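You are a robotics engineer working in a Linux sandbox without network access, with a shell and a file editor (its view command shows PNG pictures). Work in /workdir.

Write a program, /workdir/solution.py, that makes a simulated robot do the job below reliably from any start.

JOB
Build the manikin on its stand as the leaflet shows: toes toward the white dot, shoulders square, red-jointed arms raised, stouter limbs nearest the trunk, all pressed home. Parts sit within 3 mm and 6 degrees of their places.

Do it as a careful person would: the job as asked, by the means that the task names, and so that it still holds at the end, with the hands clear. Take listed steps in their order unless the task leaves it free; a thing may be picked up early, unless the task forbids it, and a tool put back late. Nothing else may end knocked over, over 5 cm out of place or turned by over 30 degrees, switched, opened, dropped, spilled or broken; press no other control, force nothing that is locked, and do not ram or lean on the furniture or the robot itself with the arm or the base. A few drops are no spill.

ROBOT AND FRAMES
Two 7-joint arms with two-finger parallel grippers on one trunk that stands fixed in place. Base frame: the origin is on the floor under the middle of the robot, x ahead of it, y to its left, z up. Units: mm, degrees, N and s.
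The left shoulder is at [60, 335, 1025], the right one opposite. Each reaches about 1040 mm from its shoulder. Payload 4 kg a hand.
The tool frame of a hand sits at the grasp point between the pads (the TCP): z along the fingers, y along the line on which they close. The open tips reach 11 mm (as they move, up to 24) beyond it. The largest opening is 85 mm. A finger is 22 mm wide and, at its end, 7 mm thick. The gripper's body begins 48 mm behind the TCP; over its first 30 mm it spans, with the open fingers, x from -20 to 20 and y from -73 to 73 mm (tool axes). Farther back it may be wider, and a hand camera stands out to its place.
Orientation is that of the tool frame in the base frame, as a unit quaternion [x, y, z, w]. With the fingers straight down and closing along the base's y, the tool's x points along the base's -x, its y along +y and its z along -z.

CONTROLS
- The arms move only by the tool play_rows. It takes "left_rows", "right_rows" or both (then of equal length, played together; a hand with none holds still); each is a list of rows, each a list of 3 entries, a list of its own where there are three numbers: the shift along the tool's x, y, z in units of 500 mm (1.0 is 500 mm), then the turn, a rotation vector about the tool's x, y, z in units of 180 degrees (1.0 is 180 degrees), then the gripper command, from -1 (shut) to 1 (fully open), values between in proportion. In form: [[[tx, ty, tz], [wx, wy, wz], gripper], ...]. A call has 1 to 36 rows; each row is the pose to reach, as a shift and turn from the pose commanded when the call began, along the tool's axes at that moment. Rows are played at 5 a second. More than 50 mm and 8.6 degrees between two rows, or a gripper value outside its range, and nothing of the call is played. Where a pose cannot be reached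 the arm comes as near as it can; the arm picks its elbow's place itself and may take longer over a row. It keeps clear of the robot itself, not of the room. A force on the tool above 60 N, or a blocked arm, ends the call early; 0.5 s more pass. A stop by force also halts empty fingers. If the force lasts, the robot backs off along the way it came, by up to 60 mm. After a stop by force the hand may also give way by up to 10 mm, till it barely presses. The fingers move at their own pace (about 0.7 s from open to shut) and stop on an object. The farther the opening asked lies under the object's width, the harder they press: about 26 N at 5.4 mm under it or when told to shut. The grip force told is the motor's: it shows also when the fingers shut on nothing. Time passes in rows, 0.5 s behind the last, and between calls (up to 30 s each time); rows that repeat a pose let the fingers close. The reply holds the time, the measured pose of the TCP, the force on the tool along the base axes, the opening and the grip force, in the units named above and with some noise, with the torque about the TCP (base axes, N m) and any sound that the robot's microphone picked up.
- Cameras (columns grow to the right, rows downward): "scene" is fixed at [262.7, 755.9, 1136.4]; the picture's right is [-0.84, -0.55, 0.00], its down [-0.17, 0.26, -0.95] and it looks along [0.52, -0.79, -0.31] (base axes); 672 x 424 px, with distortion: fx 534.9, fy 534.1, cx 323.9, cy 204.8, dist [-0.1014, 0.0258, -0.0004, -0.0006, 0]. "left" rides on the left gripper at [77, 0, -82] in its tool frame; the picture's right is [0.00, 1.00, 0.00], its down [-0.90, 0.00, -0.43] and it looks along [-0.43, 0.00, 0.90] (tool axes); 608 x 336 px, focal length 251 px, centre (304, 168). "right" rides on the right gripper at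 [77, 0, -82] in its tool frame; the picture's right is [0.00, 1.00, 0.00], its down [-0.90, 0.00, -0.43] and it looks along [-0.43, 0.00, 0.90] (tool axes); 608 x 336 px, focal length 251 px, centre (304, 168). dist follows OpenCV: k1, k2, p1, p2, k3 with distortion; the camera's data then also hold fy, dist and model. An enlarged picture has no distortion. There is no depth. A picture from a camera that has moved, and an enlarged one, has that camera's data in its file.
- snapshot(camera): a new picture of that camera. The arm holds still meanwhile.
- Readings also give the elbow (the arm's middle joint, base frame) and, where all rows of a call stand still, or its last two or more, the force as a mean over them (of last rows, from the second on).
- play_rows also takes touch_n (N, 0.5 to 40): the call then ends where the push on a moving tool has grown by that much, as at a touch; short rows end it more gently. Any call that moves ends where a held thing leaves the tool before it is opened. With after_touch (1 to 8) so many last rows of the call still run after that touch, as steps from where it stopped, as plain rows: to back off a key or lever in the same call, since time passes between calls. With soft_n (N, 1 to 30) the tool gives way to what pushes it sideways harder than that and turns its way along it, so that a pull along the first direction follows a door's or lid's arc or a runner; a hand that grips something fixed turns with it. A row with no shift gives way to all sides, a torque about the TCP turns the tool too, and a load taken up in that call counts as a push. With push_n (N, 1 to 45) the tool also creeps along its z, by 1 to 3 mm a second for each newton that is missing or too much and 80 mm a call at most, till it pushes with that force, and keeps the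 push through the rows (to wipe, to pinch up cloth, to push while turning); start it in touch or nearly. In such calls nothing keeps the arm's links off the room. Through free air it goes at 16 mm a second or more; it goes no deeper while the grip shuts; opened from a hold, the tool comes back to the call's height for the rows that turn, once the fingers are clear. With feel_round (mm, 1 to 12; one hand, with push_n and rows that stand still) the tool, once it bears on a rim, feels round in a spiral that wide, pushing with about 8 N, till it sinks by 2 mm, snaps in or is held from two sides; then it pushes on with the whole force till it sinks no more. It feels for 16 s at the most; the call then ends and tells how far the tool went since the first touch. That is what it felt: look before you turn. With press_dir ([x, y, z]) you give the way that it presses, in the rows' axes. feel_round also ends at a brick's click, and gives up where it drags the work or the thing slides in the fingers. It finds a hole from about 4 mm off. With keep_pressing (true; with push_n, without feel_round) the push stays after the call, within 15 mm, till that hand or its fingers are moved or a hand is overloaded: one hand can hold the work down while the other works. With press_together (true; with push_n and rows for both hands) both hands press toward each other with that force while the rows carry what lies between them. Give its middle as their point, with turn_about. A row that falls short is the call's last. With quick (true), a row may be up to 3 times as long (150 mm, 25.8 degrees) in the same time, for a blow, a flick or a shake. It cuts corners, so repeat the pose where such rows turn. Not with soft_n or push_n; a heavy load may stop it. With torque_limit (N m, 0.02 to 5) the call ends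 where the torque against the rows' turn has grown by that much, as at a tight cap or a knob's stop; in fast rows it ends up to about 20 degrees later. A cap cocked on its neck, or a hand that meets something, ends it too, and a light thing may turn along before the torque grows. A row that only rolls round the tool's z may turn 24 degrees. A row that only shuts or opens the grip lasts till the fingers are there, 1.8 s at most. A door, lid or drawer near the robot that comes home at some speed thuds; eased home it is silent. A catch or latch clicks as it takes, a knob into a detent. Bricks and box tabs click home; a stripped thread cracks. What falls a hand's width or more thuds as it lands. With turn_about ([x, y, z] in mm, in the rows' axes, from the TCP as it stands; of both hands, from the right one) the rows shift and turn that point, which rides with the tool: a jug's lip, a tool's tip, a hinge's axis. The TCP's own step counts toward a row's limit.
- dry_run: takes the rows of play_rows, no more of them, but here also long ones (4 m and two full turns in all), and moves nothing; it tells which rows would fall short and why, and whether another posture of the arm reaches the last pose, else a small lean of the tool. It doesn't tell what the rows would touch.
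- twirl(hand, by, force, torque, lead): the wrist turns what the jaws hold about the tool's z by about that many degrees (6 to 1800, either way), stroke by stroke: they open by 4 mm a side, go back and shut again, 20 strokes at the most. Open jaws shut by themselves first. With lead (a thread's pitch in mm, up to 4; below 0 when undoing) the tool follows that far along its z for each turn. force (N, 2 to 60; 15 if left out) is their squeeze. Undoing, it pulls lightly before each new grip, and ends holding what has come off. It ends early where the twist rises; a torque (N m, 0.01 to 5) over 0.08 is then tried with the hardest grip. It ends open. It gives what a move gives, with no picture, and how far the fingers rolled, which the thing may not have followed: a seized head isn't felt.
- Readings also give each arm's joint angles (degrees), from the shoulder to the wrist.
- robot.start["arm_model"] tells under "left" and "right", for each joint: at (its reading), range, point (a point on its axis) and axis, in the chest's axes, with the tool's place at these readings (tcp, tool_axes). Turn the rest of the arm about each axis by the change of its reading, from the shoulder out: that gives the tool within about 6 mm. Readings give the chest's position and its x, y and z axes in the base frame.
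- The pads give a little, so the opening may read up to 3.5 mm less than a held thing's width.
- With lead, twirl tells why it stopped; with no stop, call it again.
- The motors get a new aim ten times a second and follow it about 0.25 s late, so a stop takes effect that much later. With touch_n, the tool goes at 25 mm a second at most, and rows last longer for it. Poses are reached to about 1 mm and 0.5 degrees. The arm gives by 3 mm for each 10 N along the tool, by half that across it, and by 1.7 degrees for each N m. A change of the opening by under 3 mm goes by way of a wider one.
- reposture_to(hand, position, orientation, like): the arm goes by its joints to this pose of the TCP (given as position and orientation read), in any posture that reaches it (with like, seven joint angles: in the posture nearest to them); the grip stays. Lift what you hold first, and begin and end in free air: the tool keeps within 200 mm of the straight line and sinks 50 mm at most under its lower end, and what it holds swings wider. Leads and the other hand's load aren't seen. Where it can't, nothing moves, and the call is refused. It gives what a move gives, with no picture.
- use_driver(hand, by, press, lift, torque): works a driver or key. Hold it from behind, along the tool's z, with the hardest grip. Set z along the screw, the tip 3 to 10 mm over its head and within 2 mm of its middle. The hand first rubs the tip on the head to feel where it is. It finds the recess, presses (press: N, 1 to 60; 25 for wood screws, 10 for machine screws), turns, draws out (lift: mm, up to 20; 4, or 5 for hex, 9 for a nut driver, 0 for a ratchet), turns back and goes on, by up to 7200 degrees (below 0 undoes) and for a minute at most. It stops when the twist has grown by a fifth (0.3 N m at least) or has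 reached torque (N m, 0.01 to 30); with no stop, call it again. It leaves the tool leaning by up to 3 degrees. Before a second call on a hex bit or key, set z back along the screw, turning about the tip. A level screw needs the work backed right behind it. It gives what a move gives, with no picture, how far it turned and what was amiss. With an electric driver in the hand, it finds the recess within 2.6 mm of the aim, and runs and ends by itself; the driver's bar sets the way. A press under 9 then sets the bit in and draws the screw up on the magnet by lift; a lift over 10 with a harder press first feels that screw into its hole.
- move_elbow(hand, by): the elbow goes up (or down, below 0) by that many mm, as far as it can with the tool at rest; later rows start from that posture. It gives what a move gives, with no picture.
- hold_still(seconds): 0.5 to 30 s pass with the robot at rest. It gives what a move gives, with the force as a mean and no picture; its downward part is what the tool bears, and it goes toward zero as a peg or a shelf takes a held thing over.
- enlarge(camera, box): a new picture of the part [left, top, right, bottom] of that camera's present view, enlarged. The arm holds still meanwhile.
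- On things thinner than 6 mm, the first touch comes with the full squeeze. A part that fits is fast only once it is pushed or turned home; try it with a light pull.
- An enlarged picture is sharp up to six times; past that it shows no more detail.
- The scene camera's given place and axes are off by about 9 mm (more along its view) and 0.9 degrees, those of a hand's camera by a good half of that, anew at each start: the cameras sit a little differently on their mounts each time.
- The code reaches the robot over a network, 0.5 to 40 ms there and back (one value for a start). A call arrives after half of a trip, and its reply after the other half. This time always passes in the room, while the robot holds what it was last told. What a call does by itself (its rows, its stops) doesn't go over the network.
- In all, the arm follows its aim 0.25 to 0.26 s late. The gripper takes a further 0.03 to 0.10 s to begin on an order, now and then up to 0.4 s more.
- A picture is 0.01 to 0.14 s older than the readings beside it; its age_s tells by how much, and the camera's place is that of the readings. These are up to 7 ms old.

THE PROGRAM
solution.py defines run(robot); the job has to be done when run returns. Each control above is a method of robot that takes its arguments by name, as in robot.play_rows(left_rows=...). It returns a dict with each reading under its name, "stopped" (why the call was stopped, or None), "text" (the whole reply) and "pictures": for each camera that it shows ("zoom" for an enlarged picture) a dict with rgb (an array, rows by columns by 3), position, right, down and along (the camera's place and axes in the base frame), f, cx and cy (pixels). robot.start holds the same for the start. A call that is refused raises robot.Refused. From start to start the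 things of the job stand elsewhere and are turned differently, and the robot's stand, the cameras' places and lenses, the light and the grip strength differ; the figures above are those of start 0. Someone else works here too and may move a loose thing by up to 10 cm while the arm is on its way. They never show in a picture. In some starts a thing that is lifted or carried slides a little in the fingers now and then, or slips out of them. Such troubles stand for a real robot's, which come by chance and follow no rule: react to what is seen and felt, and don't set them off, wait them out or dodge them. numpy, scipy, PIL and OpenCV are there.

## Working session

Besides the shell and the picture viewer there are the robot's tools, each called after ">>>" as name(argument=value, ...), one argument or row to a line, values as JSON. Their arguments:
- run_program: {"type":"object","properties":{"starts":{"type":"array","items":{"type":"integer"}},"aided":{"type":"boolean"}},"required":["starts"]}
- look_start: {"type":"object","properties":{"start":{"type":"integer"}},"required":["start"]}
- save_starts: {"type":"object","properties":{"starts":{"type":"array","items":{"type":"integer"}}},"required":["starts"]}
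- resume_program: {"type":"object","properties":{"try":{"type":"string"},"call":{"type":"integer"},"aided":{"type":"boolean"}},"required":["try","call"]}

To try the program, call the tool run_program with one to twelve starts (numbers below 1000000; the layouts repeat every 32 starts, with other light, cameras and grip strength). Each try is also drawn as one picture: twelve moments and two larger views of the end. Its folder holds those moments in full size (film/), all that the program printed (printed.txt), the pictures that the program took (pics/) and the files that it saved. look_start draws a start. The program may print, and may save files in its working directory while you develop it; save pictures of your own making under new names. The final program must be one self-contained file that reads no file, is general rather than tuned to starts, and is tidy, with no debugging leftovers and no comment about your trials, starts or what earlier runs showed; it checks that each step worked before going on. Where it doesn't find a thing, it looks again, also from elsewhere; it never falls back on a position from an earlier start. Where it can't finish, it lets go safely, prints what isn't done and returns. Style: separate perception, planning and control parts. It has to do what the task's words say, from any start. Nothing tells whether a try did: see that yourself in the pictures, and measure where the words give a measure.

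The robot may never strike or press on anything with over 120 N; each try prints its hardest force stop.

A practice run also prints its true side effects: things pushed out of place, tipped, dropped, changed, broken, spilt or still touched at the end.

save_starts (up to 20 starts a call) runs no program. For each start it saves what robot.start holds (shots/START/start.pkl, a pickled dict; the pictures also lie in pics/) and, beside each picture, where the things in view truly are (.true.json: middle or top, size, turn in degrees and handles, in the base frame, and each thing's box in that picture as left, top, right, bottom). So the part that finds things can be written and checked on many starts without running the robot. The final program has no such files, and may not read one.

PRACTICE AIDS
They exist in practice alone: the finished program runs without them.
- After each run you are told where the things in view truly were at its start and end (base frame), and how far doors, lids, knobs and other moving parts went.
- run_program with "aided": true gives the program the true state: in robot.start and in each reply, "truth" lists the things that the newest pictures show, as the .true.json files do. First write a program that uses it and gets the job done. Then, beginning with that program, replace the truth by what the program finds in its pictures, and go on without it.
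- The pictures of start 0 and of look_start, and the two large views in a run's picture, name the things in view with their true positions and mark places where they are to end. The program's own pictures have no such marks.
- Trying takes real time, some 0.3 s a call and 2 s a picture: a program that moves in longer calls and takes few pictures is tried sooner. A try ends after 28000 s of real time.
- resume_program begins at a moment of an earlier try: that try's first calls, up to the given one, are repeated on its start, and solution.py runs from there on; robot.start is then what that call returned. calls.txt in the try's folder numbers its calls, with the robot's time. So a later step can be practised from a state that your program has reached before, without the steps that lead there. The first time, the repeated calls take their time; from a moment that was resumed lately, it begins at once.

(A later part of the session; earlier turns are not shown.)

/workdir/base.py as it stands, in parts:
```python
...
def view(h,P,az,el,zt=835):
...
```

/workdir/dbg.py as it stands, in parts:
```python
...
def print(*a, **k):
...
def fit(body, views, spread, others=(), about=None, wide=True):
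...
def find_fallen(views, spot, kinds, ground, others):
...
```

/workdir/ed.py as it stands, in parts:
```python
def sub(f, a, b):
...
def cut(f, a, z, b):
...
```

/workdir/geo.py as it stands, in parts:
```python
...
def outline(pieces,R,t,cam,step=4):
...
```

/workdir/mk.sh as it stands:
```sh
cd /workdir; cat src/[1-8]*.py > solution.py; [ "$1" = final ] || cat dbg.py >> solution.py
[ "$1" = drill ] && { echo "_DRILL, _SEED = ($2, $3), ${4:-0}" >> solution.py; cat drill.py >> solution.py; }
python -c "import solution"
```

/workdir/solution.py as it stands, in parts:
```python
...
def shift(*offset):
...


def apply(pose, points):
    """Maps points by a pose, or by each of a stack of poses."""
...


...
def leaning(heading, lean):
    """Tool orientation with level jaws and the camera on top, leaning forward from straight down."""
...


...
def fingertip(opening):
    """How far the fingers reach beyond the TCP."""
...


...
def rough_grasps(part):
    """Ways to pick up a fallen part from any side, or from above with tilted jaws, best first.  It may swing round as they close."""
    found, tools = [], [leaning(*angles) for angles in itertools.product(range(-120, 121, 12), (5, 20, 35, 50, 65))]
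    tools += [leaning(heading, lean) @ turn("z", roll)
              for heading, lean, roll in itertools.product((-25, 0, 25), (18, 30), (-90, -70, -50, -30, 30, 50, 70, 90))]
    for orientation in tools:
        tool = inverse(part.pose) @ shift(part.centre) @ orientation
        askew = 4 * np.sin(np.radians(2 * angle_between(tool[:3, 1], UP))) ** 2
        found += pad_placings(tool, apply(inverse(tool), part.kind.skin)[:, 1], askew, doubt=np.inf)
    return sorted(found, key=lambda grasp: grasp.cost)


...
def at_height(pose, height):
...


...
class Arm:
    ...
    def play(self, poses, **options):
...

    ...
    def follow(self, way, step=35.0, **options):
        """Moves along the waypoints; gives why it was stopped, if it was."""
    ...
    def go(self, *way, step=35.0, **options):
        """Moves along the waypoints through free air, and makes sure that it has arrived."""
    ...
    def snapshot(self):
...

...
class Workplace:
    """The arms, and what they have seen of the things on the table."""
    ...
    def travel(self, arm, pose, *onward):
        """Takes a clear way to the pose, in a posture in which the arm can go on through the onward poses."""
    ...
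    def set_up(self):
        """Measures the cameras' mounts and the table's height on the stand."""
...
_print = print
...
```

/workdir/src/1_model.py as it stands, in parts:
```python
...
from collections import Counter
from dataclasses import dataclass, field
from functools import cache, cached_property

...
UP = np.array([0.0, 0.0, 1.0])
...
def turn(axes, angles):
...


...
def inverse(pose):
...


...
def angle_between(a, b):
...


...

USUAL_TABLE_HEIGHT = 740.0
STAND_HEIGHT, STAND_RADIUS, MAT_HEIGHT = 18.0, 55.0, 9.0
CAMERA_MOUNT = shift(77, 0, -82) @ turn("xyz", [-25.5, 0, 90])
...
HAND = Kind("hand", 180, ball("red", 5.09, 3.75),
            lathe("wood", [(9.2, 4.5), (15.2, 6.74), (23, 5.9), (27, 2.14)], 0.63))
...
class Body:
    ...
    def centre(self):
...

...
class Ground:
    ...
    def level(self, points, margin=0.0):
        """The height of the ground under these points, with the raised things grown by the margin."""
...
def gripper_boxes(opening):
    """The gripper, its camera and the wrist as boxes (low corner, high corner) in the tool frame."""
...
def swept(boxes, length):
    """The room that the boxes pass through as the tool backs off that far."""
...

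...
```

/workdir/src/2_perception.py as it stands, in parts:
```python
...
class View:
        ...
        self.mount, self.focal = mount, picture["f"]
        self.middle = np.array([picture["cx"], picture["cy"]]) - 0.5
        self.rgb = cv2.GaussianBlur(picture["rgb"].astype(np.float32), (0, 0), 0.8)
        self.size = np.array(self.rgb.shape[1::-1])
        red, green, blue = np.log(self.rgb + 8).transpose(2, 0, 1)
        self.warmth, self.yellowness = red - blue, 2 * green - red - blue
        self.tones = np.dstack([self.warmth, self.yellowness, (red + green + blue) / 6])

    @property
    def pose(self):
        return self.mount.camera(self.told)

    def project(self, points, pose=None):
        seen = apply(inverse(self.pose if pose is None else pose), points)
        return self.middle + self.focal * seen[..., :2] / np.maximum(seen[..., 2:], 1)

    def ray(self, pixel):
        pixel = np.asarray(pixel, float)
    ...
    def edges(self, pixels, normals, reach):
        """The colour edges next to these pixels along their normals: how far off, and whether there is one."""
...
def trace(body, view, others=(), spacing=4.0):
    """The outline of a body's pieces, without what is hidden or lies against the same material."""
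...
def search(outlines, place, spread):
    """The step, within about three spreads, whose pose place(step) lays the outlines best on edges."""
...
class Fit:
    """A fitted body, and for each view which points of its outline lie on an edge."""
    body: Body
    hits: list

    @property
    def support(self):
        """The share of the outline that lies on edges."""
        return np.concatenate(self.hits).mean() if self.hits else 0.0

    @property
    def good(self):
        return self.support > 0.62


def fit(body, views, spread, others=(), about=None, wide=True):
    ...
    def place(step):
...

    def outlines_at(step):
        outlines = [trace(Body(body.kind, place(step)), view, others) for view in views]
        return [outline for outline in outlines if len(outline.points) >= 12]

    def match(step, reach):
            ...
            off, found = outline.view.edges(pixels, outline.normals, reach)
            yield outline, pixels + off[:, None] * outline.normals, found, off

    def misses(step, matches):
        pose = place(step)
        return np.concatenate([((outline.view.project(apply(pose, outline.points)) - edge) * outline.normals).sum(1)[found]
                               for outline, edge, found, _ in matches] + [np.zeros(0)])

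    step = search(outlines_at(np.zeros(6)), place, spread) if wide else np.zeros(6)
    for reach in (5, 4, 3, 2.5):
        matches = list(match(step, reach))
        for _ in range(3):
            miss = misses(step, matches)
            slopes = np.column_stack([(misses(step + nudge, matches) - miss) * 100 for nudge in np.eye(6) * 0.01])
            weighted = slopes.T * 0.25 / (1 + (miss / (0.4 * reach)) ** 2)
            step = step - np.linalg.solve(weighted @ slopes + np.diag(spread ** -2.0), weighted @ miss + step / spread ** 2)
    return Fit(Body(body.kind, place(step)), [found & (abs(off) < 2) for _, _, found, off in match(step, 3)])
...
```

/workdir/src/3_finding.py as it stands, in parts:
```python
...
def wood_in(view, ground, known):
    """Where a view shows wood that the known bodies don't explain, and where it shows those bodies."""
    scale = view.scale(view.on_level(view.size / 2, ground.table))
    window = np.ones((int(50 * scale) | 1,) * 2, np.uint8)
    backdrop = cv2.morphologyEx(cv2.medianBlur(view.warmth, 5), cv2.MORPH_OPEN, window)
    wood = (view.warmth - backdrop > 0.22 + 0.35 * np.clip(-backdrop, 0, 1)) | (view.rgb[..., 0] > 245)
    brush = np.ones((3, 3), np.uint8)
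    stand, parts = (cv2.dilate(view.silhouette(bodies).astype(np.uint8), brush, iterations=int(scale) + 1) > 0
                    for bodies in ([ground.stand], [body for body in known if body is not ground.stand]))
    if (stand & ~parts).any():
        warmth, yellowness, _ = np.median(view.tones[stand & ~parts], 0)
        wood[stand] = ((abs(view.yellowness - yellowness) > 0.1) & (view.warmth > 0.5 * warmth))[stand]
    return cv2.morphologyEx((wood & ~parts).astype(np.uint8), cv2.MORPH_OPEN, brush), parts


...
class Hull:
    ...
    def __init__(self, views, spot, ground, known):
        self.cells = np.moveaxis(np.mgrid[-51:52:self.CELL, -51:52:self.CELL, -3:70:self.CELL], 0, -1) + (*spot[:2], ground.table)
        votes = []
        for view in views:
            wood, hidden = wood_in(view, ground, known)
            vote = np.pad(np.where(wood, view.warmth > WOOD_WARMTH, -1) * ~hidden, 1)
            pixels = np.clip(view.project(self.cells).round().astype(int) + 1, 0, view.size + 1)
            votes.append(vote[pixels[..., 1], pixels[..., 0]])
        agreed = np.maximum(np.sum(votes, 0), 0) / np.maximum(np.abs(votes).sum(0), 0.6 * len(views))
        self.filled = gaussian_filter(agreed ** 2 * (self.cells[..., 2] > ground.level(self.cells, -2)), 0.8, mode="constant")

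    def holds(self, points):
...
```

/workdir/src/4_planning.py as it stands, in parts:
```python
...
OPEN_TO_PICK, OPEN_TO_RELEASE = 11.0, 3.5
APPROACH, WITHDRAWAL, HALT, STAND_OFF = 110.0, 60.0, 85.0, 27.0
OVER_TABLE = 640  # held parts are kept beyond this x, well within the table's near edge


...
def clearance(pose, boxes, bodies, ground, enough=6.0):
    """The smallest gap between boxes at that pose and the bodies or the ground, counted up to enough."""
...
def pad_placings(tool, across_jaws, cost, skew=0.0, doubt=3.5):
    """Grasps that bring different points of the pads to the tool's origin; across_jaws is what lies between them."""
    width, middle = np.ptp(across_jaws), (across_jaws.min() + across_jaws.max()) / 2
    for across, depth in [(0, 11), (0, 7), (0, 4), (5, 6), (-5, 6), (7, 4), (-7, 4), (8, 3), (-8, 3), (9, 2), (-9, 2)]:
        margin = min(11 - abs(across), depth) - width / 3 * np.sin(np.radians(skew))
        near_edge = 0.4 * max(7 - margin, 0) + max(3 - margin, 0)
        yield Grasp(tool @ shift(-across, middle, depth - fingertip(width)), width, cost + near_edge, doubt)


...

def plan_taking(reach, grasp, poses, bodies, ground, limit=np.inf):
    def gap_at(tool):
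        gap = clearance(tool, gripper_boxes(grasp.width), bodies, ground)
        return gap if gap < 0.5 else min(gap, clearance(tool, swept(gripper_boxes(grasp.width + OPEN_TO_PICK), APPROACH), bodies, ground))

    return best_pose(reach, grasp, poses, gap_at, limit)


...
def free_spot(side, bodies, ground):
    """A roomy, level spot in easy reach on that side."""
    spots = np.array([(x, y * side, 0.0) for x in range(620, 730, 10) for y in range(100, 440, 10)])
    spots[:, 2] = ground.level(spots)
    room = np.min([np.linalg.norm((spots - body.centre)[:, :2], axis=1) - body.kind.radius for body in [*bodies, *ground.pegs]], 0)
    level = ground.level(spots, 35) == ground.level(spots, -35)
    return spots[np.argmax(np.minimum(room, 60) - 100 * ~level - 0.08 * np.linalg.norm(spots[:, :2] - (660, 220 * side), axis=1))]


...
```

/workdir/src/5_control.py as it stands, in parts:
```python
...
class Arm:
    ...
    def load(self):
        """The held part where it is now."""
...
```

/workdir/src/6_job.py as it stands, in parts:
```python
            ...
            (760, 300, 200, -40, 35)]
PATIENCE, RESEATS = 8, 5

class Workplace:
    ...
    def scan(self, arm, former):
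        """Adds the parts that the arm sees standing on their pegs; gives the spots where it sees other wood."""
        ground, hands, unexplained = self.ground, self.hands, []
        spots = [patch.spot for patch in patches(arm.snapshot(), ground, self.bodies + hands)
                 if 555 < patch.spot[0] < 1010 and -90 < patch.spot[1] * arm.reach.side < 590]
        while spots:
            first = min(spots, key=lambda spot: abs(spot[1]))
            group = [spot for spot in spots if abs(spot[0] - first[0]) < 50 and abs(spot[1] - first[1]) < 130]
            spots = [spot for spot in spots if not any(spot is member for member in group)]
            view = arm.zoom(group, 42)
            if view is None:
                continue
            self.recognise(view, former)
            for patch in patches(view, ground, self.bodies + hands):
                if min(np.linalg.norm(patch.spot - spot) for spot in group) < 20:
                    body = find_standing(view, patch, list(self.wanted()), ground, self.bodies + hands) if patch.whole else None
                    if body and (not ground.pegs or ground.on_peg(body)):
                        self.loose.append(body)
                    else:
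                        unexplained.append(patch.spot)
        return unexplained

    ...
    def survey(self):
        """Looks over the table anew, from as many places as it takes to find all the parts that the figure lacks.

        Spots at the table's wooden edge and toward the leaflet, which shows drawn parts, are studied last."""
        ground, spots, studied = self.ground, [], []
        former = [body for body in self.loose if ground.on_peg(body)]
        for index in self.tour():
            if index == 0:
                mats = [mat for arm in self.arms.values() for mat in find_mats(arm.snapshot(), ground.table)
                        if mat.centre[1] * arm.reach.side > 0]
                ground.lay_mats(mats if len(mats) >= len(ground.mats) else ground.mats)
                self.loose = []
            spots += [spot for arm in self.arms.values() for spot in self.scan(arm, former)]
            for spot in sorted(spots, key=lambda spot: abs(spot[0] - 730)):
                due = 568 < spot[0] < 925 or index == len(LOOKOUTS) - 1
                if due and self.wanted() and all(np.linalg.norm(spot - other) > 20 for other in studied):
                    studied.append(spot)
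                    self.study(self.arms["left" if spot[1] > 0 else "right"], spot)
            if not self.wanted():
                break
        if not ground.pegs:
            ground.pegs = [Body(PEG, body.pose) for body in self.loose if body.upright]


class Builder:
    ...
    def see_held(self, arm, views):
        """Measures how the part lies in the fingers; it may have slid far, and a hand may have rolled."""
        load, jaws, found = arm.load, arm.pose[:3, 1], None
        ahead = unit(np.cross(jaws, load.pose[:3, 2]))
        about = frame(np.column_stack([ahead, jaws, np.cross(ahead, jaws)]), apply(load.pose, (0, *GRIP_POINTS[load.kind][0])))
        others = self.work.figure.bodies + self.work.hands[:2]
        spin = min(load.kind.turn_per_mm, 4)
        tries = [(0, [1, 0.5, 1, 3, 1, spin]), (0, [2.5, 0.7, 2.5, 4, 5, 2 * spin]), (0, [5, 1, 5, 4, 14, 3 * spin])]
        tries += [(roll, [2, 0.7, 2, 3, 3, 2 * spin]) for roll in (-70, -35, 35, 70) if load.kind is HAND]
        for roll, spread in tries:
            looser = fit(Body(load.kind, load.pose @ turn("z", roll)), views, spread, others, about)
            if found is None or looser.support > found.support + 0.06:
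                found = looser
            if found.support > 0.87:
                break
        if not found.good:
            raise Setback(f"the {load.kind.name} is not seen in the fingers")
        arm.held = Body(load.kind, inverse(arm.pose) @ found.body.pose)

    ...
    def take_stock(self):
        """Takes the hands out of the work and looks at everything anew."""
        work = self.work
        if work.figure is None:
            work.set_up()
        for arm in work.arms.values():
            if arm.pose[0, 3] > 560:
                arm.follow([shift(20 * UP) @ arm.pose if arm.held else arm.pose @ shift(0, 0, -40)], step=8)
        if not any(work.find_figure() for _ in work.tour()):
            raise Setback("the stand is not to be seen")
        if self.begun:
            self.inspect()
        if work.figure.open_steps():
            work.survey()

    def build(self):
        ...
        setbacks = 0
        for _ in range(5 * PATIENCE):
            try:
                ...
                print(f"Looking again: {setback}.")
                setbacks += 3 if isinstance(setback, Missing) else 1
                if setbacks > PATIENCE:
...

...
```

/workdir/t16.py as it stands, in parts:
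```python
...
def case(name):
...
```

```bash
cd /workdir && cat exp.sh ed.py; cat > dev.py <<'E'


def run(robot):
    work = Workplace(robot); work.set_up()
    table = work.ground.table; out = []
    for arm in work.arms.values():
        s = arm.reach.side
        for x, y, heading, lean, opening in ((600, 70, 0, 0, 24), (600, 70, 0, 0, 13), (600, 70, 0, 0, 50), (600, 70, -60, 0, 24), (620, 70, -10, 45, 24), (600, 500, 0, 20, 24)):
            tool = shift(x, y * s, table) @ leaning(heading * s, lean)
            def low(pose): return apply(pose, np.array([(a, b, fingertip(arm.opening)) for a in (-11, 11) for b in (-arm.opening / 2 - 7, arm.opening / 2 + 7)]))[:, 2].min() - table
            arm.opening = opening
            tool = shift(0, 0, -low(tool)) @ tool
            try:
                arm.go(at_height(arm.pose, table + 150)); work.travel(arm, shift(0, 0, 130) @ tool, tool); arm.go(shift(0, 0, 40) @ tool); arm.snapshot()
                arm.go(shift(0, 0, 5) @ tool); rest = arm.force
                arm.follow([shift(0, 0, -5) @ tool], step=1, touch_n=2)
                arm.play([arm.pose] * 3); f = (arm.force - rest)[2]
                out.append('%5.1f(%.1f)' % (low(arm.pose), f))
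                arm.go(shift(0, 0, 40) @ tool)
            except Setback as e: out.append('  x  ')
        out.append('|')
    _print('table %.1f' % table, *out)
E
sh mk.sh && cat dev.py >> solution.py
```

```text
# usage: sh exp.sh statefile < body   (body of function exp(b, robot))
cd /workdir; echo $1 > resume.txt; cat src/[1-8]*.py dbg.py > solution.py
( echo; echo "def _exp(b):"; echo "    L, R = b.work.arms['left'], b.work.arms['right']; robot = L.robot"; sed 's/^/    /'; echo "Builder.build = _exp; Builder.finish = lambda s: 0" ) >> solution.py
python -c "import solution"
def sub(f, a, b):
    p = '/workdir/' + (f if f.endswith('.py') else [x for x in __import__('glob').glob('src/*.py', root_dir='/workdir') if x[4] == f][0])
    s = open(p).read(); assert s.count(a) == 1, (f, s.count(a), a); open(p, 'w').write(s.replace(a, b))
def cut(f, a, z, b):
    p = '/workdir/' + (f if f.endswith('.py') else [x for x in __import__('glob').glob('src/*.py', root_dir='/workdir') if x[4] == f][0])
    s = open(p).read(); assert s.count(a) == 1, (f, s.count(a), a); i = s.index(a); j = s.index(z, i); open(p, 'w').write(s[:i] + b + s[j:])
```

>>> run_program(
  starts=[72,46,50,3,5,9],
  aided=true,
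)

```text
start 72: the program ran to its end; ended at 240 s after 166 calls; force stops 0; side effects: none; picture: runs/039_start72/film.png
truly, at the start (base frame, mm): manikin stand middle [743.0, -2.0, 753.0], turned -89.0 degrees; manikin hip block middle [740.0, 281.0, 764.0], turned -78.0 degrees; manikin foot middle [665.0, 214.0, 759.0], turned -78.0 degrees; manikin shin middle [759.0, 193.0, 775.0], turned -78.0 degrees; manikin thigh middle [722.0, 369.0, 779.0], turned -78.0 degrees; manikin foot middle [660.0, -211.0, 759.0], turned -92.0 degrees; manikin shin middle [747.0, -224.0, 775.0], turned -92.0 degrees; manikin thigh middle [742.0, -404.0, 779.0], turned -92.0 degrees; manikin waist ball middle [652.0, 314.0, 760.0], turned -78.0 degrees; manikin chest middle [744.0, -314.0, 772.0], turned -92.0 degrees; manikin head middle [663.0, -361.0, 767.0], turned -92.0 degrees; manikin upper arm middle [683.0, 167.0, 771.0], turned -78.0 degrees; manikin forearm middle [641.0, 363.0, 768.0], turned -78.0 degrees; manikin hand middle [662.0, 265.0, 762.0], turned -78.0 degrees; manikin upper arm middle [664.0, -311.0, 771.0], turned -92.0 degrees; manikin forearm middle [661.0, -411.0, 768.0], turned -92.0 degrees
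truly, at the end (base frame, mm): manikin stand middle [743.0, -2.0, 753.0], turned -89.0 degrees; manikin hip block middle [740.0, 281.0, 764.0], turned -78.0 degrees; manikin foot middle [665.0, 214.0, 759.0], turned -78.0 degrees; manikin shin middle [759.0, 193.0, 775.0], turned -78.0 degrees; manikin thigh middle [722.0, 369.0, 779.0], turned -78.0 degrees; manikin foot middle [660.0, -211.0, 759.0], turned -92.0 degrees; manikin shin middle [747.0, -224.0, 775.0], turned -92.0 degrees; manikin thigh middle [742.0, -404.0, 779.0], turned -92.0 degrees; manikin waist ball middle [652.0, 314.0, 760.0], turned -78.0 degrees; manikin chest middle [744.0, -314.0, 772.0], turned -92.0 degrees; manikin head middle [663.0, -361.0, 767.0], turned -92.0 degrees; manikin upper arm middle [683.0, 167.0, 771.0], turned -78.0 degrees; manikin forearm middle [641.0, 363.0, 768.0], turned -78.0 degrees; manikin hand middle [662.0, 265.0, 762.0], turned -78.0 degrees; manikin upper arm middle [664.0, -311.0, 771.0], turned -92.0 degrees; manikin forearm middle [661.0, -411.0, 768.0], turned -92.0 degrees
table 740.3  -0.3(0.7)  -0.6(1.0)  -0.8(0.7)  -0.5(-0.2)  -0.7(0.5)  -0.7(1.1) |  -1.3(0.8)  -1.1(0.6)  -1.1(0.2)  -1.0(0.6)  -1.2(0.6)  -0.9(0.5) |

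start 46: the program ran to its end; ended at 239 s after 165 calls; force stops 0; side effects: none; picture: runs/039_start46/film.png
truly, at the start (base frame, mm): manikin stand middle [731.0, -47.0, 753.0], turned -97.0 degrees; manikin hip block middle [740.0, 280.0, 764.0], turned -75.0 degrees; manikin foot middle [669.0, 209.0, 759.0], turned -75.0 degrees; manikin shin middle [763.0, 193.0, 775.0], turned -75.0 degrees; manikin thigh middle [716.0, 367.0, 779.0], turned -75.0 degrees; manikin foot middle [648.0, -206.0, 759.0], turned -77.0 degrees; manikin shin middle [736.0, -197.0, 775.0], turned -77.0 degrees; manikin thigh middle [775.0, -372.0, 779.0], turned -77.0 degrees; manikin waist ball middle [649.0, 307.0, 760.0], turned -75.0 degrees; manikin chest middle [755.0, -285.0, 772.0], turned -77.0 degrees; manikin head middle [688.0, -351.0, 767.0], turned -77.0 degrees; manikin upper arm middle [689.0, 162.0, 771.0], turned -75.0 degrees; manikin forearm middle [636.0, 355.0, 768.0], turned -75.0 degrees; manikin hand middle [662.0, 259.0, 762.0], turned -75.0 degrees; manikin upper arm middle [677.0, -302.0, 771.0], turned -77.0 degrees; manikin forearm middle [699.0, -400.0, 768.0], turned -77.0 degrees
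truly, at the end (base frame, mm): manikin stand middle [731.0, -47.0, 753.0], turned -97.0 degrees; manikin hip block middle [740.0, 280.0, 764.0], turned -75.0 degrees; manikin foot middle [669.0, 209.0, 759.0], turned -75.0 degrees; manikin shin middle [763.0, 193.0, 775.0], turned -75.0 degrees; manikin thigh middle [716.0, 367.0, 779.0], turned -75.0 degrees; manikin foot middle [648.0, -206.0, 759.0], turned -77.0 degrees; manikin shin middle [736.0, -197.0, 775.0], turned -77.0 degrees; manikin waist ball middle [649.0, 307.0, 760.0], turned -75.0 degrees; manikin chest middle [755.0, -285.0, 772.0], turned -77.0 degrees; manikin head middle [688.0, -351.0, 767.0], turned -77.0 degrees; manikin upper arm middle [689.0, 162.0, 771.0], turned -75.0 degrees; manikin forearm middle [636.0, 355.0, 768.0], turned -75.0 degrees; manikin hand middle [662.0, 259.0, 762.0], turned -75.0 degrees; manikin upper arm middle [677.0, -302.0, 771.0], turned -77.0 degrees; manikin forearm middle [699.0, -400.0, 768.0], turned -77.0 degrees; manikin hand middle [666.0, -253.0, 762.0], turned -77.0 degrees
table 739.8  -0.5(0.4)  -0.4(1.2)  -0.6(1.0)  -0.5(0.3)  -0.4(0.6)  -0.4(0.8) |  -0.4(0.8)  -0.5(0.6)  -0.3(0.3)  -0.4(0.8)  -0.6(0.8)  -0.2(0.4) |

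start 50: the program ran to its end; ended at 237 s after 162 calls; force stops 0; side effects: none; picture: runs/039_start50/film.png
truly, at the start (base frame, mm): manikin stand middle [756.0, -4.0, 753.0], turned -85.0 degrees; manikin hip block middle [754.0, 283.0, 764.0], turned -83.0 degrees; manikin foot middle [673.0, 223.0, 759.0], turned -83.0 degrees; manikin shin middle [764.0, 193.0, 775.0], turned -83.0 degrees; manikin thigh middle [743.0, 372.0, 779.0], turned -83.0 degrees; manikin foot middle [672.0, -204.0, 759.0], turned -96.0 degrees; manikin shin middle [758.0, -223.0, 775.0], turned -96.0 degrees; manikin thigh middle [740.0, -402.0, 779.0], turned -96.0 degrees; manikin waist ball middle [669.0, 323.0, 760.0], turned -83.0 degrees; manikin chest middle [749.0, -312.0, 772.0], turned -96.0 degrees; manikin head middle [664.0, -354.0, 767.0], turned -96.0 degrees; manikin upper arm middle [686.0, 174.0, 771.0], turned -83.0 degrees; manikin forearm middle [663.0, 373.0, 768.0], turned -83.0 degrees; manikin hand middle [674.0, 274.0, 762.0], turned -83.0 degrees; manikin upper arm middle [669.0, -305.0, 771.0], turned -96.0 degrees; manikin forearm middle [660.0, -404.0, 768.0], turned -96.0 degrees
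truly, at the end (base frame, mm): manikin stand middle [756.0, -4.0, 753.0], turned -85.0 degrees; manikin hip block middle [754.0, 283.0, 764.0], turned -83.0 degrees; manikin foot middle [673.0, 223.0, 759.0], turned -83.0 degrees; manikin thigh middle [743.0, 372.0, 779.0], turned -83.0 degrees; manikin thigh middle [740.0, -402.0, 779.0], turned -96.0 degrees; manikin waist ball middle [669.0, 323.0, 760.0], turned -83.0 degrees; manikin chest middle [749.0, -312.0, 772.0], turned -96.0 degrees; manikin head middle [664.0, -354.0, 767.0], turned -96.0 degrees; manikin upper arm middle [686.0, 174.0, 771.0], turned -83.0 degrees; manikin forearm middle [663.0, 373.0, 768.0], turned -83.0 degrees; manikin hand middle [674.0, 274.0, 762.0], turned -83.0 degrees; manikin upper arm middle [669.0, -305.0, 771.0], turned -96.0 degrees; manikin forearm middle [660.0, -404.0, 768.0], turned -96.0 degrees; manikin parts board middle [709.0, -309.0, 748.0], turned -96.0 degrees; manikin parts board middle [714.0, 278.0, 748.0], turned -83.0 degrees
table 739.1  -0.2(0.8)  -0.1(0.6)  -0.0(1.1)  -0.3(0.9)   0.3(0.5)   0.2(0.1) |  -0.2(0.8)  -0.5(0.8)  -0.3(1.1)  -0.4(1.0)   0.2(0.5)  -0.1(1.0) |

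start 3: the program ran to its end; ended at 234 s after 162 calls; force stops 0; side effects: none; picture: runs/039_start3/film.png
truly, at the start (base frame, mm): manikin stand middle [738.0, -55.0, 753.0], turned -90.0 degrees; manikin hip block middle [760.0, 276.0, 764.0], turned -75.0 degrees; manikin foot middle [689.0, 205.0, 759.0], turned -75.0 degrees; manikin shin middle [783.0, 189.0, 775.0], turned -75.0 degrees; manikin thigh middle [737.0, 363.0, 779.0], turned -75.0 degrees; manikin foot middle [648.0, -203.0, 759.0], turned -82.0 degrees; manikin shin middle [736.0, -200.0, 775.0], turned -82.0 degrees; manikin thigh middle [762.0, -378.0, 779.0], turned -82.0 degrees; manikin waist ball middle [670.0, 304.0, 760.0], turned -75.0 degrees; manikin chest middle [749.0, -289.0, 772.0], turned -82.0 degrees; manikin head middle [677.0, -351.0, 767.0], turned -82.0 degrees; manikin upper arm middle [708.0, 158.0, 771.0], turned -75.0 degrees; manikin forearm middle [657.0, 352.0, 768.0], turned -75.0 degrees; manikin hand middle [683.0, 255.0, 762.0], turned -75.0 degrees; manikin upper arm middle [670.0, -301.0, 771.0], turned -82.0 degrees; manikin forearm middle [684.0, -400.0, 768.0], turned -82.0 degrees
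truly, at the end (base frame, mm): manikin stand middle [738.0, -55.0, 753.0], turned -90.0 degrees; manikin hip block middle [760.0, 276.0, 764.0], turned -75.0 degrees; manikin foot middle [689.0, 205.0, 759.0], turned -75.0 degrees; manikin shin middle [783.0, 189.0, 775.0], turned -75.0 degrees; manikin foot middle [648.0, -203.0, 759.0], turned -82.0 degrees; manikin shin middle [736.0, -200.0, 775.0], turned -82.0 degrees; manikin thigh middle [762.0, -378.0, 779.0], turned -82.0 degrees; manikin waist ball middle [670.0, 304.0, 760.0], turned -75.0 degrees; manikin chest middle [749.0, -289.0, 772.0], turned -82.0 degrees; manikin head middle [677.0, -351.0, 767.0], turned -82.0 degrees; manikin upper arm middle [708.0, 158.0, 771.0], turned -75.0 degrees; manikin forearm middle [657.0, 352.0, 768.0], turned -75.0 degrees; manikin hand middle [683.0, 255.0, 762.0], turned -75.0 degrees; manikin upper arm middle [670.0, -301.0, 771.0], turned -82.0 degrees; manikin forearm middle [684.0, -400.0, 768.0], turned -82.0 degrees; manikin hand middle [662.0, -252.0, 762.0], turned -82.0 degrees
table 740.1  -0.9(0.8)  -0.4(1.0)  -0.3(0.8)  -0.8(0.8)  -0.4(0.5)  -0.7(1.1) |  -0.8(0.5)  -0.9(0.2)  -0.5(0.5)  -0.7(0.2)  -0.6(0.9)  -0.9(0.6) |

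start 5: the program ran to its end; ended at 233 s after 162 calls; force stops 0; side effects: none; picture: runs/039_start5/film.png
truly, at the start (base frame, mm): manikin stand middle [752.0, -4.0, 753.0], turned -69.0 degrees; manikin hip block middle [776.0, 267.0, 764.0], turned -92.0 degrees; manikin foot middle [688.0, 220.0, 759.0], turned -92.0 degrees; manikin shin middle [773.0, 177.0, 775.0], turned -92.0 degrees; manikin thigh middle [780.0, 357.0, 779.0], turned -92.0 degrees; manikin foot middle [672.0, -213.0, 759.0], turned -86.0 degrees; manikin shin middle [759.0, -218.0, 775.0], turned -86.0 degrees; manikin thigh middle [771.0, -397.0, 779.0], turned -86.0 degrees; manikin waist ball middle [698.0, 320.0, 760.0], turned -92.0 degrees; manikin chest middle [765.0, -307.0, 772.0], turned -86.0 degrees; manikin head middle [689.0, -363.0, 767.0], turned -86.0 degrees; manikin upper arm middle [693.0, 170.0, 771.0], turned -92.0 degrees; manikin forearm middle [700.0, 370.0, 768.0], turned -92.0 degrees; manikin hand middle [696.0, 270.0, 762.0], turned -92.0 degrees; manikin upper arm middle [685.0, -313.0, 771.0], turned -86.0 degrees; manikin forearm middle [692.0, -413.0, 768.0], turned -86.0 degrees
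truly, at the end (base frame, mm): manikin stand middle [752.0, -4.0, 753.0], turned -69.0 degrees; manikin hip block middle [776.0, 267.0, 764.0], turned -92.0 degrees; manikin foot middle [688.0, 220.0, 759.0], turned -92.0 degrees; manikin shin middle [773.0, 177.0, 775.0], turned -92.0 degrees; manikin thigh middle [780.0, 357.0, 779.0], turned -92.0 degrees; manikin foot middle [672.0, -213.0, 759.0], turned -86.0 degrees; manikin shin middle [759.0, -218.0, 775.0], turned -86.0 degrees; manikin thigh middle [771.0, -397.0, 779.0], turned -86.0 degrees; manikin waist ball middle [698.0, 320.0, 760.0], turned -92.0 degrees; manikin chest middle [765.0, -307.0, 772.0], turned -86.0 degrees; manikin head middle [689.0, -363.0, 767.0], turned -86.0 degrees; manikin upper arm middle [693.0, 170.0, 771.0], turned -92.0 degrees; manikin forearm middle [700.0, 370.0, 768.0], turned -92.0 degrees; manikin upper arm middle [685.0, -313.0, 771.0], turned -86.0 degrees; manikin forearm middle [692.0, -413.0, 768.0], turned -86.0 degrees; manikin hand middle [682.0, -263.0, 762.0], turned -86.0 degrees
table 739.1   0.4(0.7)   0.0(0.3)   0.3(1.1)   0.1(1.2)  -0.4(0.3)  -0.0(0.6) |  -0.1(0.9)  -0.5(0.8)  -0.5(0.2)  -0.5(0.6)   0.4(0.8)  -0.2(0.5) |

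start 9: the program ran to its end; ended at 226 s after 164 calls; force stops 0; side effects: none; picture: runs/039_start9/film.png
truly, at the start (base frame, mm): manikin stand middle [764.0, 11.0, 753.0], turned -122.0 degrees; manikin hip block middle [767.0, 282.0, 764.0], turned -93.0 degrees; manikin foot middle [678.0, 236.0, 759.0], turned -93.0 degrees; manikin shin middle [763.0, 192.0, 775.0], turned -93.0 degrees; manikin thigh middle [771.0, 372.0, 779.0], turned -93.0 degrees; manikin foot middle [649.0, -212.0, 759.0], turned -78.0 degrees; manikin shin middle [736.0, -204.0, 775.0], turned -78.0 degrees; manikin thigh middle [774.0, -380.0, 779.0], turned -78.0 degrees; manikin waist ball middle [690.0, 336.0, 760.0], turned -93.0 degrees; manikin chest middle [755.0, -292.0, 772.0], turned -78.0 degrees; manikin head middle [687.0, -358.0, 767.0], turned -78.0 degrees; manikin upper arm middle [683.0, 186.0, 771.0], turned -93.0 degrees; manikin forearm middle [692.0, 386.0, 768.0], turned -93.0 degrees; manikin hand middle [688.0, 286.0, 762.0], turned -93.0 degrees; manikin upper arm middle [677.0, -309.0, 771.0], turned -78.0 degrees; manikin forearm middle [697.0, -406.0, 768.0], turned -78.0 degrees
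truly, at the end (base frame, mm): manikin stand middle [764.0, 11.0, 753.0], turned -122.0 degrees; manikin hip block middle [767.0, 282.0, 764.0], turned -93.0 degrees; manikin foot middle [678.0, 236.0, 759.0], turned -93.0 degrees; manikin shin middle [763.0, 192.0, 775.0], turned -93.0 degrees; manikin thigh middle [771.0, 372.0, 779.0], turned -93.0 degrees; manikin foot middle [649.0, -212.0, 759.0], turned -78.0 degrees; manikin shin middle [736.0, -204.0, 775.0], turned -78.0 degrees; manikin thigh middle [774.0, -380.0, 779.0], turned -78.0 degrees; manikin waist ball middle [690.0, 336.0, 760.0], turned -93.0 degrees; manikin head middle [687.0, -358.0, 767.0], turned -78.0 degrees; manikin upper arm middle [683.0, 186.0, 771.0], turned -93.0 degrees; manikin forearm middle [692.0, 386.0, 768.0], turned -93.0 degrees; manikin hand middle [688.0, 286.0, 762.0], turned -93.0 degrees; manikin upper arm middle [677.0, -309.0, 771.0], turned -78.0 degrees; manikin forearm middle [697.0, -406.0, 768.0], turned -78.0 degrees; manikin hand middle [666.0, -260.0, 762.0], turned -78.0 degrees
table 739.4   0.2(1.1)   0.5(0.5)   0.0(0.5)   0.4(0.6)   0.8(0.3)   0.5(0.5) |  -0.6(0.5)  -0.7(0.8)  -0.3(1.1)  -0.2(0.9)   0.1(0.3)  -0.4(1.2) |
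```

```bash
cd /workdir && cp -r src src_v38 && python - <<'E'
from ed import *
sub('1', "from dataclasses import dataclass, field\n", "from dataclasses import dataclass, field, replace\n")
sub('1', "USUAL_TABLE_HEIGHT = 740.0\n", "USUAL_TABLE_HEIGHT, TABLE_EDGE = 740.0, 560.0\n")
sub('3', """    backdrop = cv2.morphologyEx(cv2.medianBlur(view.warmth, 5), cv2.MORPH_OPEN, window)
    wood = (view.warmth - backdrop > 0.22 + 0.35 * np.clip(-backdrop, 0, 1)) | (view.rgb[..., 0] > 245)
""", """    red = view.rgb[..., 0].copy()
    backdrop, shade = (cv2.morphologyEx(cv2.medianBlur(image, 5), cv2.MORPH_OPEN, window) for image in (view.warmth, red))
    glaring = red > np.clip(shade + 60, 220, 245)
    wood = glaring | (view.warmth - backdrop > 0.22 + 0.35 * np.clip(-backdrop, 0, 1))
""")
sub('3', """        self.filled = gaussian_filter(agreed ** 2 * (self.cells[..., 2] > ground.level(self.cells, -2)), 0.8, mode="constant")
""", """        over_table = (self.cells[..., 2] > ground.level(self.cells, -2)) & (self.cells[..., 0] > TABLE_EDGE + 3)
        self.filled = gaussian_filter(agreed ** 2 * over_table, 0.8, mode="constant")
""")
sub('4', "near_edge = 0.4 * max(7 - margin, 0) + max(3 - margin, 0)", "near_edge = 0.4 * max(7 - margin, 0) + 3 * max(3 - margin, 0)")
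sub('4', """def plan_taking(reach, grasp, poses, bodies, ground, limit=np.inf):
    def gap_at(tool):
        gap = clearance(tool, gripper_boxes(grasp.width), bodies, ground)
        return gap if gap < 0.5 else min(gap, clearance(tool, swept(gripper_boxes(grasp.width + OPEN_TO_PICK), APPROACH), bodies, ground))
""", """def plan_taking(reach, grasp, poses, bodies, ground, limit=np.inf):
    ground = replace(ground, table=ground.table - GRAZE)

    def gap_at(tool):
        gap = clearance(tool, gripper_boxes(grasp.width), bodies, ground)
        return gap if gap < 0.5 else min(gap, clearance(tool, swept(gripper_boxes(grasp.width + OPEN_TO_PICK), APPROACH), bodies, ground))
""")
sub('4', "OVER_TABLE = 640  # held parts are kept beyond this x, well within the table's near edge\n",
 "OVER_TABLE = TABLE_EDGE + 80  # held parts are kept beyond this x\nGRAZE = 0.8  # the fingertips may come that much nearer to the ground than to other things\n")
sub('4', """    \"\"\"A roomy, level spot in easy reach on that side.\"\"\"""", """    \"\"\"A spot just over roomy, level ground in easy reach on that side.\"\"\"""")
sub('4', "    spots[:, 2] = ground.level(spots)\n", "    spots[:, 2] = ground.level(spots) + GRAZE\n")
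sub('2', """    def outlines_at(step):
        outlines = [trace(Body(body.kind, place(step)), view, others) for view in views]
        return [outline for outline in outlines if len(outline.points) >= 12]
""", """    def outlines_at(step, least=4):
        outlines = [trace(Body(body.kind, place(step)), view, others) for view in views]
        return [outline for outline in outlines if len(outline.points) >= least]
""")
sub('2', "search(outlines_at(np.zeros(6)), place, spread)", "search(outlines_at(np.zeros(6), 12), place, spread)")
sub('2', """        \"\"\"The share of the outline that lies on edges.\"\"\"
        return np.concatenate(self.hits).mean() if self.hits else 0.0
""", """        \"\"\"The share of the outline that lies on edges; a mere scrap of outline counts for less.\"\"\"
        return sum(hits.sum() for hits in self.hits) / max(sum(map(len, self.hits)), 28)
""")
sub('6', """        \"\"\"Measures how the part lies in the fingers; it may have slid far, and a hand may have rolled.\"\"\"""",
 """        \"\"\"Measures how the part lies in the fingers; it may have slid or swung far, and a hand may have rolled.\"\"\"""")
cut('6', "        tries = [(0, [1, 0.5, 1, 3, 1, spin])", "            if found is None or", """        near, wide = [1, 0.5, 1, 3, 1, spin], [2.5, 0.7, 2.5, 4, 5, 2 * spin]
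        tries = [(load.pose, spread) for spread in (near, wide, [5, 1, 5, 4, 10, 3 * spin])]
        tries += [(about @ turn("y", swing) @ inverse(about) @ load.pose, wide) for swing in (20, -20, 40, -40)]
        tries += [(load.pose @ turn("z", roll), wide) for roll in (-35, 35, -70, 70) if load.kind is HAND]
        for pose, spread in tries:
            looser = fit(Body(load.kind, pose), views, spread, others, about)
""")
sub('6', "PATIENCE, RESEATS = 8, 5", "PATIENCE, RESEATS = 14, 5")
sub('6', "setbacks += 3 if isinstance(setback, Missing) else 1", "setbacks += 5 if isinstance(setback, Missing) else 1")
sub('6', "range(5 * PATIENCE)", "range(3 * PATIENCE)")
sub('6', "if 555 < patch.spot[0] < 1010", "if TABLE_EDGE - 5 < patch.spot[0] < 1010")
sub('6', "due = 568 < spot[0] < 925", "due = TABLE_EDGE + 8 < spot[0] < 925")
sub('6', "if arm.pose[0, 3] > 560:", "if arm.pose[0, 3] > TABLE_EDGE:")
E
grep -n "found.hits\|\.hits" src/*.py; sh mk.sh final
cat > t35.py <<'E'
from t16 import *
for f in sys.argv[1:]:
    views, spot, kinds, ground, others = case(f); t=time.time()
    b = find_fallen(views, spot, kinds, ground, others)
    print(f, b and (b.kind.name, b.centre.round(1), round(float(angle_between(b.pose[:3,2],UP)))), round(time.time()-t))
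E
OMP_NUM_THREADS=1 python t35.py runs/038_start72/fallen{057,083,111,263,297,307}.pkl
```

```text
src/2_perception.py:158:        return sum(hits.sum() for hits in self.hits) / max(sum(map(len, self.hits)), 28)
src/6_job.py:232:        elif sum(map(len, found.hits)) > 30:
src/6_job.py:282:        elif known and found.hits and found.support < 0.4:
runs/038_start72/fallen057.pkl ('hip block', array([746.2, 148.2, 756. ]), 19) 44
runs/038_start72/fallen083.pkl ('hip block', array([746.2, 148.2, 756.1]), 19) 52
runs/038_start72/fallen111.pkl ('hip block', array([746.1, 148.1, 756.1]), 19) 38
runs/038_start72/fallen263.pkl ('hand', array([602.3,  50.9, 744. ]), 94) 4
runs/038_start72/fallen297.pkl ('hand', array([602.9,  52. , 743.9]), 94) 24
runs/038_start72/fallen307.pkl ('hand', array([602.8,  52.1, 744.2]), 94) 4
```

```bash
cd /workdir && python - <<'E'
from ed import *
sub('2', """    @property
    def support(self):""", """    ENOUGH = 28

    @property
    def telling(self):
        \"\"\"Whether enough of the outline is in view for a poor fit to mean that the body isn't there.\"\"\"
        return sum(map(len, self.hits)) > self.ENOUGH

    @property
    def support(self):""")
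sub('2', "    hits: list\n\n    ENOUGH", "    hits: list\n    ENOUGH")
sub('2', "max(sum(map(len, self.hits)), 28)", "max(sum(map(len, self.hits)), self.ENOUGH)")
sub('6', "elif sum(map(len, found.hits)) > 30:", "elif found.telling:")
sub('6', "elif known and found.hits and found.support < 0.4:", "elif known and found.telling and found.support < 0.4:")
E
cat runs/03[3-8]*/log.txt | grep -E "^  fit" | python -c "
import sys,re,collections
d=collections.Counter(); tot=collections.Counter()
for l in sys.stdin:
    m=re.search(r'fit\d+ (\S+) (.*?) \[.*\] ([\d.]+) \[(.*)\] at',l)
    if not m: continue
    n=sum(int(a) for a,b in re.findall(r'\((\d+), (\d+)\)',m[4]))
    tot[m[1],m[2]]+=1
    if n<30: d[m[1],m[2]]+=1; 
for k in d: print(k,d[k],tot[k])
"; sed -n 150,175p src/2_perception.py
```

```text
('register', 'waist ball') 10 29
('see_bearers', 'forearm') 13 119
('see_held', 'foot') 6 82
('see_bearers', 'upper arm') 2 118
('see_bearers', 'chest') 2 177
('see_bearers', 'shin') 2 128
('see_held', 'hand') 2 94
class Fit:
    """A fitted body, and for each view which points of its outline lie on an edge."""
    body: Body
    hits: list
    ENOUGH = 28

    @property
    def telling(self):
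        """Whether enough of the outline is in view for a poor fit to mean that the body isn't there."""
        return sum(map(len, self.hits)) > self.ENOUGH

    @property
    def support(self):
        """The share of the outline that lies on edges; a mere scrap of outline counts for less."""
        return sum(hits.sum() for hits in self.hits) / max(sum(map(len, self.hits)), self.ENOUGH)

    @property
    def good(self):
        return self.support > 0.62


def fit(body, views, spread, others=(), about=None, wide=True):
    """Lays a body's outline on the edges in the views.

    spread says how far it may shift and turn along the axes of the pose about (the base's, at its centre)."""
    spread = np.maximum(spread, 1e-3)
```

```bash
cd /workdir && cat runs/03[3-8]*/log.txt | grep -E "^  fit[0-9]+ (register waist|see_bearers (forearm|upper|chest|shin))" | python -c "
import sys,re
for l in sys.stdin:
    m=re.search(r'fit\d+ (\S+) (.*?) \[.*\] ([\d.]+) \[(.*)\] at',l)
    n=sum(int(a) for a,b in re.findall(r'\((\d+), (\d+)\)',m[4]))
    if n<30: print(m[1],m[2],m[3],m[4],end=' | ')
"
```

```text
register waist ball 1.00 (16, 100) | see_bearers forearm 0.88 (24, 87) | see_bearers forearm 0.81 (21, 80) | see_bearers forearm 0.96 (23, 95) | see_bearers forearm 0.88 (26, 88) | see_bearers forearm 0.95 (19, 94) | register waist ball 0.00  | see_bearers forearm 0.94 (17, 94) | register waist ball 0.74 (23, 73) | see_bearers forearm 0.91 (22, 90) | register waist ball 1.00 (18, 100) | see_bearers forearm 0.80 (20, 80) | see_bearers upper arm 0.83 (24, 83) | see_bearers forearm 0.91 (23, 91) | register waist ball 0.00  | see_bearers chest 0.00  | see_bearers forearm 0.95 (19, 94) | see_bearers upper arm 0.00  | see_bearers forearm 0.92 (25, 92) | see_bearers shin 0.00  |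 see_bearers chest 0.00  | see_bearers forearm 0.73 (22, 72) | register waist ball 1.00 (14, 100) | see_bearers shin 0.00  | see_bearers forearm 0.90 (20, 90) | register waist ball 0.96 (25, 96) | register waist ball 1.00 (15, 100) | register waist ball 0.00  | register waist ball 0.00  | 
```

```bash
cd /workdir && python - <<'E'
from ed import *
cut('2', "    ENOUGH = 28\n", "    @property\n    def good", """
    @property
    def length(self):
        return sum(map(len, self.hits))

    @property
    def support(self):
        \"\"\"The share of the outline that lies on edges.\"\"\"
        return np.concatenate(self.hits).mean() if self.hits else 0.0

    @property
    def merit(self):
        \"\"\"The support, marked down where only a scrap of the outline is in view.\"\"\"
        return self.support * min(self.length / 40, 1)

""")
sub('2', "def outlines_at(step, least=4):", "def outlines_at(step):")
sub('2', "if len(outline.points) >= least]", "if len(outline.points) >= 12]")
sub('2', "outlines_at(np.zeros(6), 12)", "outlines_at(np.zeros(6))")
sub('6', "elif found.telling:", "elif found.length > 30:")
sub('6', "elif known and found.telling and found.support < 0.4:", "elif known and found.length > 30 and found.support < 0.4:")
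sub('6', "looser.support > found.support + 0.06", "looser.merit > found.merit + 0.06")
E
sh mk.sh final; sed -n '/def see_held/,/def aim/p' src/6_job.py; cat t30.py | head -50
```

```text
    def see_held(self, arm, views):
        """Measures how the part lies in the fingers; it may have slid or swung far, and a hand may have rolled."""
        load, jaws, found = arm.load, arm.pose[:3, 1], None
        ahead = unit(np.cross(jaws, load.pose[:3, 2]))
        about = frame(np.column_stack([ahead, jaws, np.cross(ahead, jaws)]), apply(load.pose, (0, *GRIP_POINTS[load.kind][0])))
        others = self.work.figure.bodies + self.work.hands[:2]
        spin = min(load.kind.turn_per_mm, 4)
        near, wide = [1, 0.5, 1, 3, 1, spin], [2.5, 0.7, 2.5, 4, 5, 2 * spin]
        tries = [(load.pose, spread) for spread in (near, wide, [5, 1, 5, 4, 10, 3 * spin])]
        tries += [(about @ turn("y", swing) @ inverse(about) @ load.pose, wide) for swing in (20, -20, 40, -40)]
        tries += [(load.pose @ turn("z", roll), wide) for roll in (-35, 35, -70, 70) if load.kind is HAND]
        for pose, spread in tries:
            looser = fit(Body(load.kind, pose), views, spread, others, about)
            if found is None or looser.merit > found.merit + 0.06:
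                found = looser
            if found.support > 0.87:
                break
        if not found.good:
            raise Setback(f"the {load.kind.name} is not seen in the fingers")
        arm.held = Body(load.kind, inverse(arm.pose) @ found.body.pose)

    def aim(self, arm, place):
from t17 import *
def sample(seed):
    r=np.random.default_rng(seed); reaches, fig, loose, g = world(r.integers(20))
    order=[(k,(x,h)) for k,h,xs in LEAFLET for x in xs]; i=r.integers(16); kind=order[i][0]
    for k,p in order[:i]:
        fig.put(p,k); c=[b for b in loose if b.kind is k]
        if c: loose.remove(c[r.integers(len(c))])
    c=[b for b in loose if b.kind is kind]
    if c: loose.remove(c[0])
    for _ in range(500):
        mode=r.random()
        if mode<0.25: a=r.uniform(0,6.3); xy=fig.stand.centre[:2]+r.uniform(60,85)*np.array([np.cos(a),np.sin(a)])
        else: xy=np.array([r.normal(700,75),r.normal(0,170)])
        if not 575<xy[0]<920: continue
        rest=kind.rests[r.integers(1,len(kind.rests)) if r.random()<0.8 else 0]
        spot=np.r_[xy,0]; spot[2]=g.level(spot)
        b=Body(kind,kind.set_down(turn('z',r.uniform(0,360))@rest,spot)); P=apply(b.pose,kind.skin)
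        if (P[:,2]-g.level(P)).min()<-0.1 or g.level(spot,-8)!=spot[2]: continue
        if any(np.linalg.norm(o.centre-b.centre)<o.kind.radius+kind.radius and np.linalg.norm(apply(o.pose,o.kind.skin)[::3,None]-P[::3],axis=2).min()<1.5 for o in list(fig.parts.values())+loose+g.pegs): continue
        return reaches,fig,loose+[b],g,b
def attempt(seed):
    reaches,fig,loose,g,b=sample(seed); bodies=fig.bodies+loose; t=time.time()
    seats=[fig.seat(p) for p in fig.open_steps()[0][1]]
    how='direct' if plan_move(reaches,b,seats,bodies,g) else 'rescue' if plan_rescue(reaches,b,bodies,g) else 'relay' if plan_relay(reaches,b,seats,bodies,g) else 'NONE'
    return seed,how,b.kind.name,b.centre.round(),(b.centre-fig.stand.centre).round(),round(float(angle_between(b.pose[:3,2],UP))),round(float(bearing(b.pose[:3,2]))),round(time.time()-t)
if __name__=='__main__':
    from multiprocessing import Pool
    seeds=range(int(sys.argv[1]),int(sys.argv[2])) if len(sys.argv)==3 else map(int,sys.argv[1].split(','))
    C=Counter()
    with Pool(2) as p:
        for r in p.imap(attempt,seeds):
            C[r[1]]+=1
            if r[1]=='NONE' or len(sys.argv)==2: print(*r,flush=True)
    print(C)
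```

```bash
cd /workdir && python - <<'E'
from ed import *
cut('4', "    found, tools = [], [leaning(*angles) for angles in itertools.product(range(-120, 121, 12)", "    for orientation in tools:", """    found, tools = [], [leaning(*angles) for angles in itertools.product(range(-120, 121, 12), range(4, 69, 8))]
    tools += [leaning(heading, lean) @ turn("z", roll) for heading, lean, roll
              in itertools.product((-50, -25, 0, 25, 50), (10, 20, 30, 42), (-90, -70, -50, -30, 30, 50, 70, 90))]
""")
E
sh mk.sh final; mkdir -p off && cp solution.py t7.py t16.py t17.py t29.py t30.py off/ && ln -sfn ../runs off/runs && ln -sfn ../shots off/shots && cd off && (OMP_NUM_THREADS=1 nohup sh -c "python t29.py; python t30.py 0 200" > t30.out 2>&1 &) ; cd /workdir; rm -rf runs/039_* runs/037_*; find runs/038_* -name 'pics' -prune -exec rm -rf {} + ; find runs/038_start{46,50,64,65,66,73,74,75,80,83} -name '*.pkl' -delete; du -sh runs; sh mk.sh drill 0.2 0.3 3
```

```text
2.4G	runs
```

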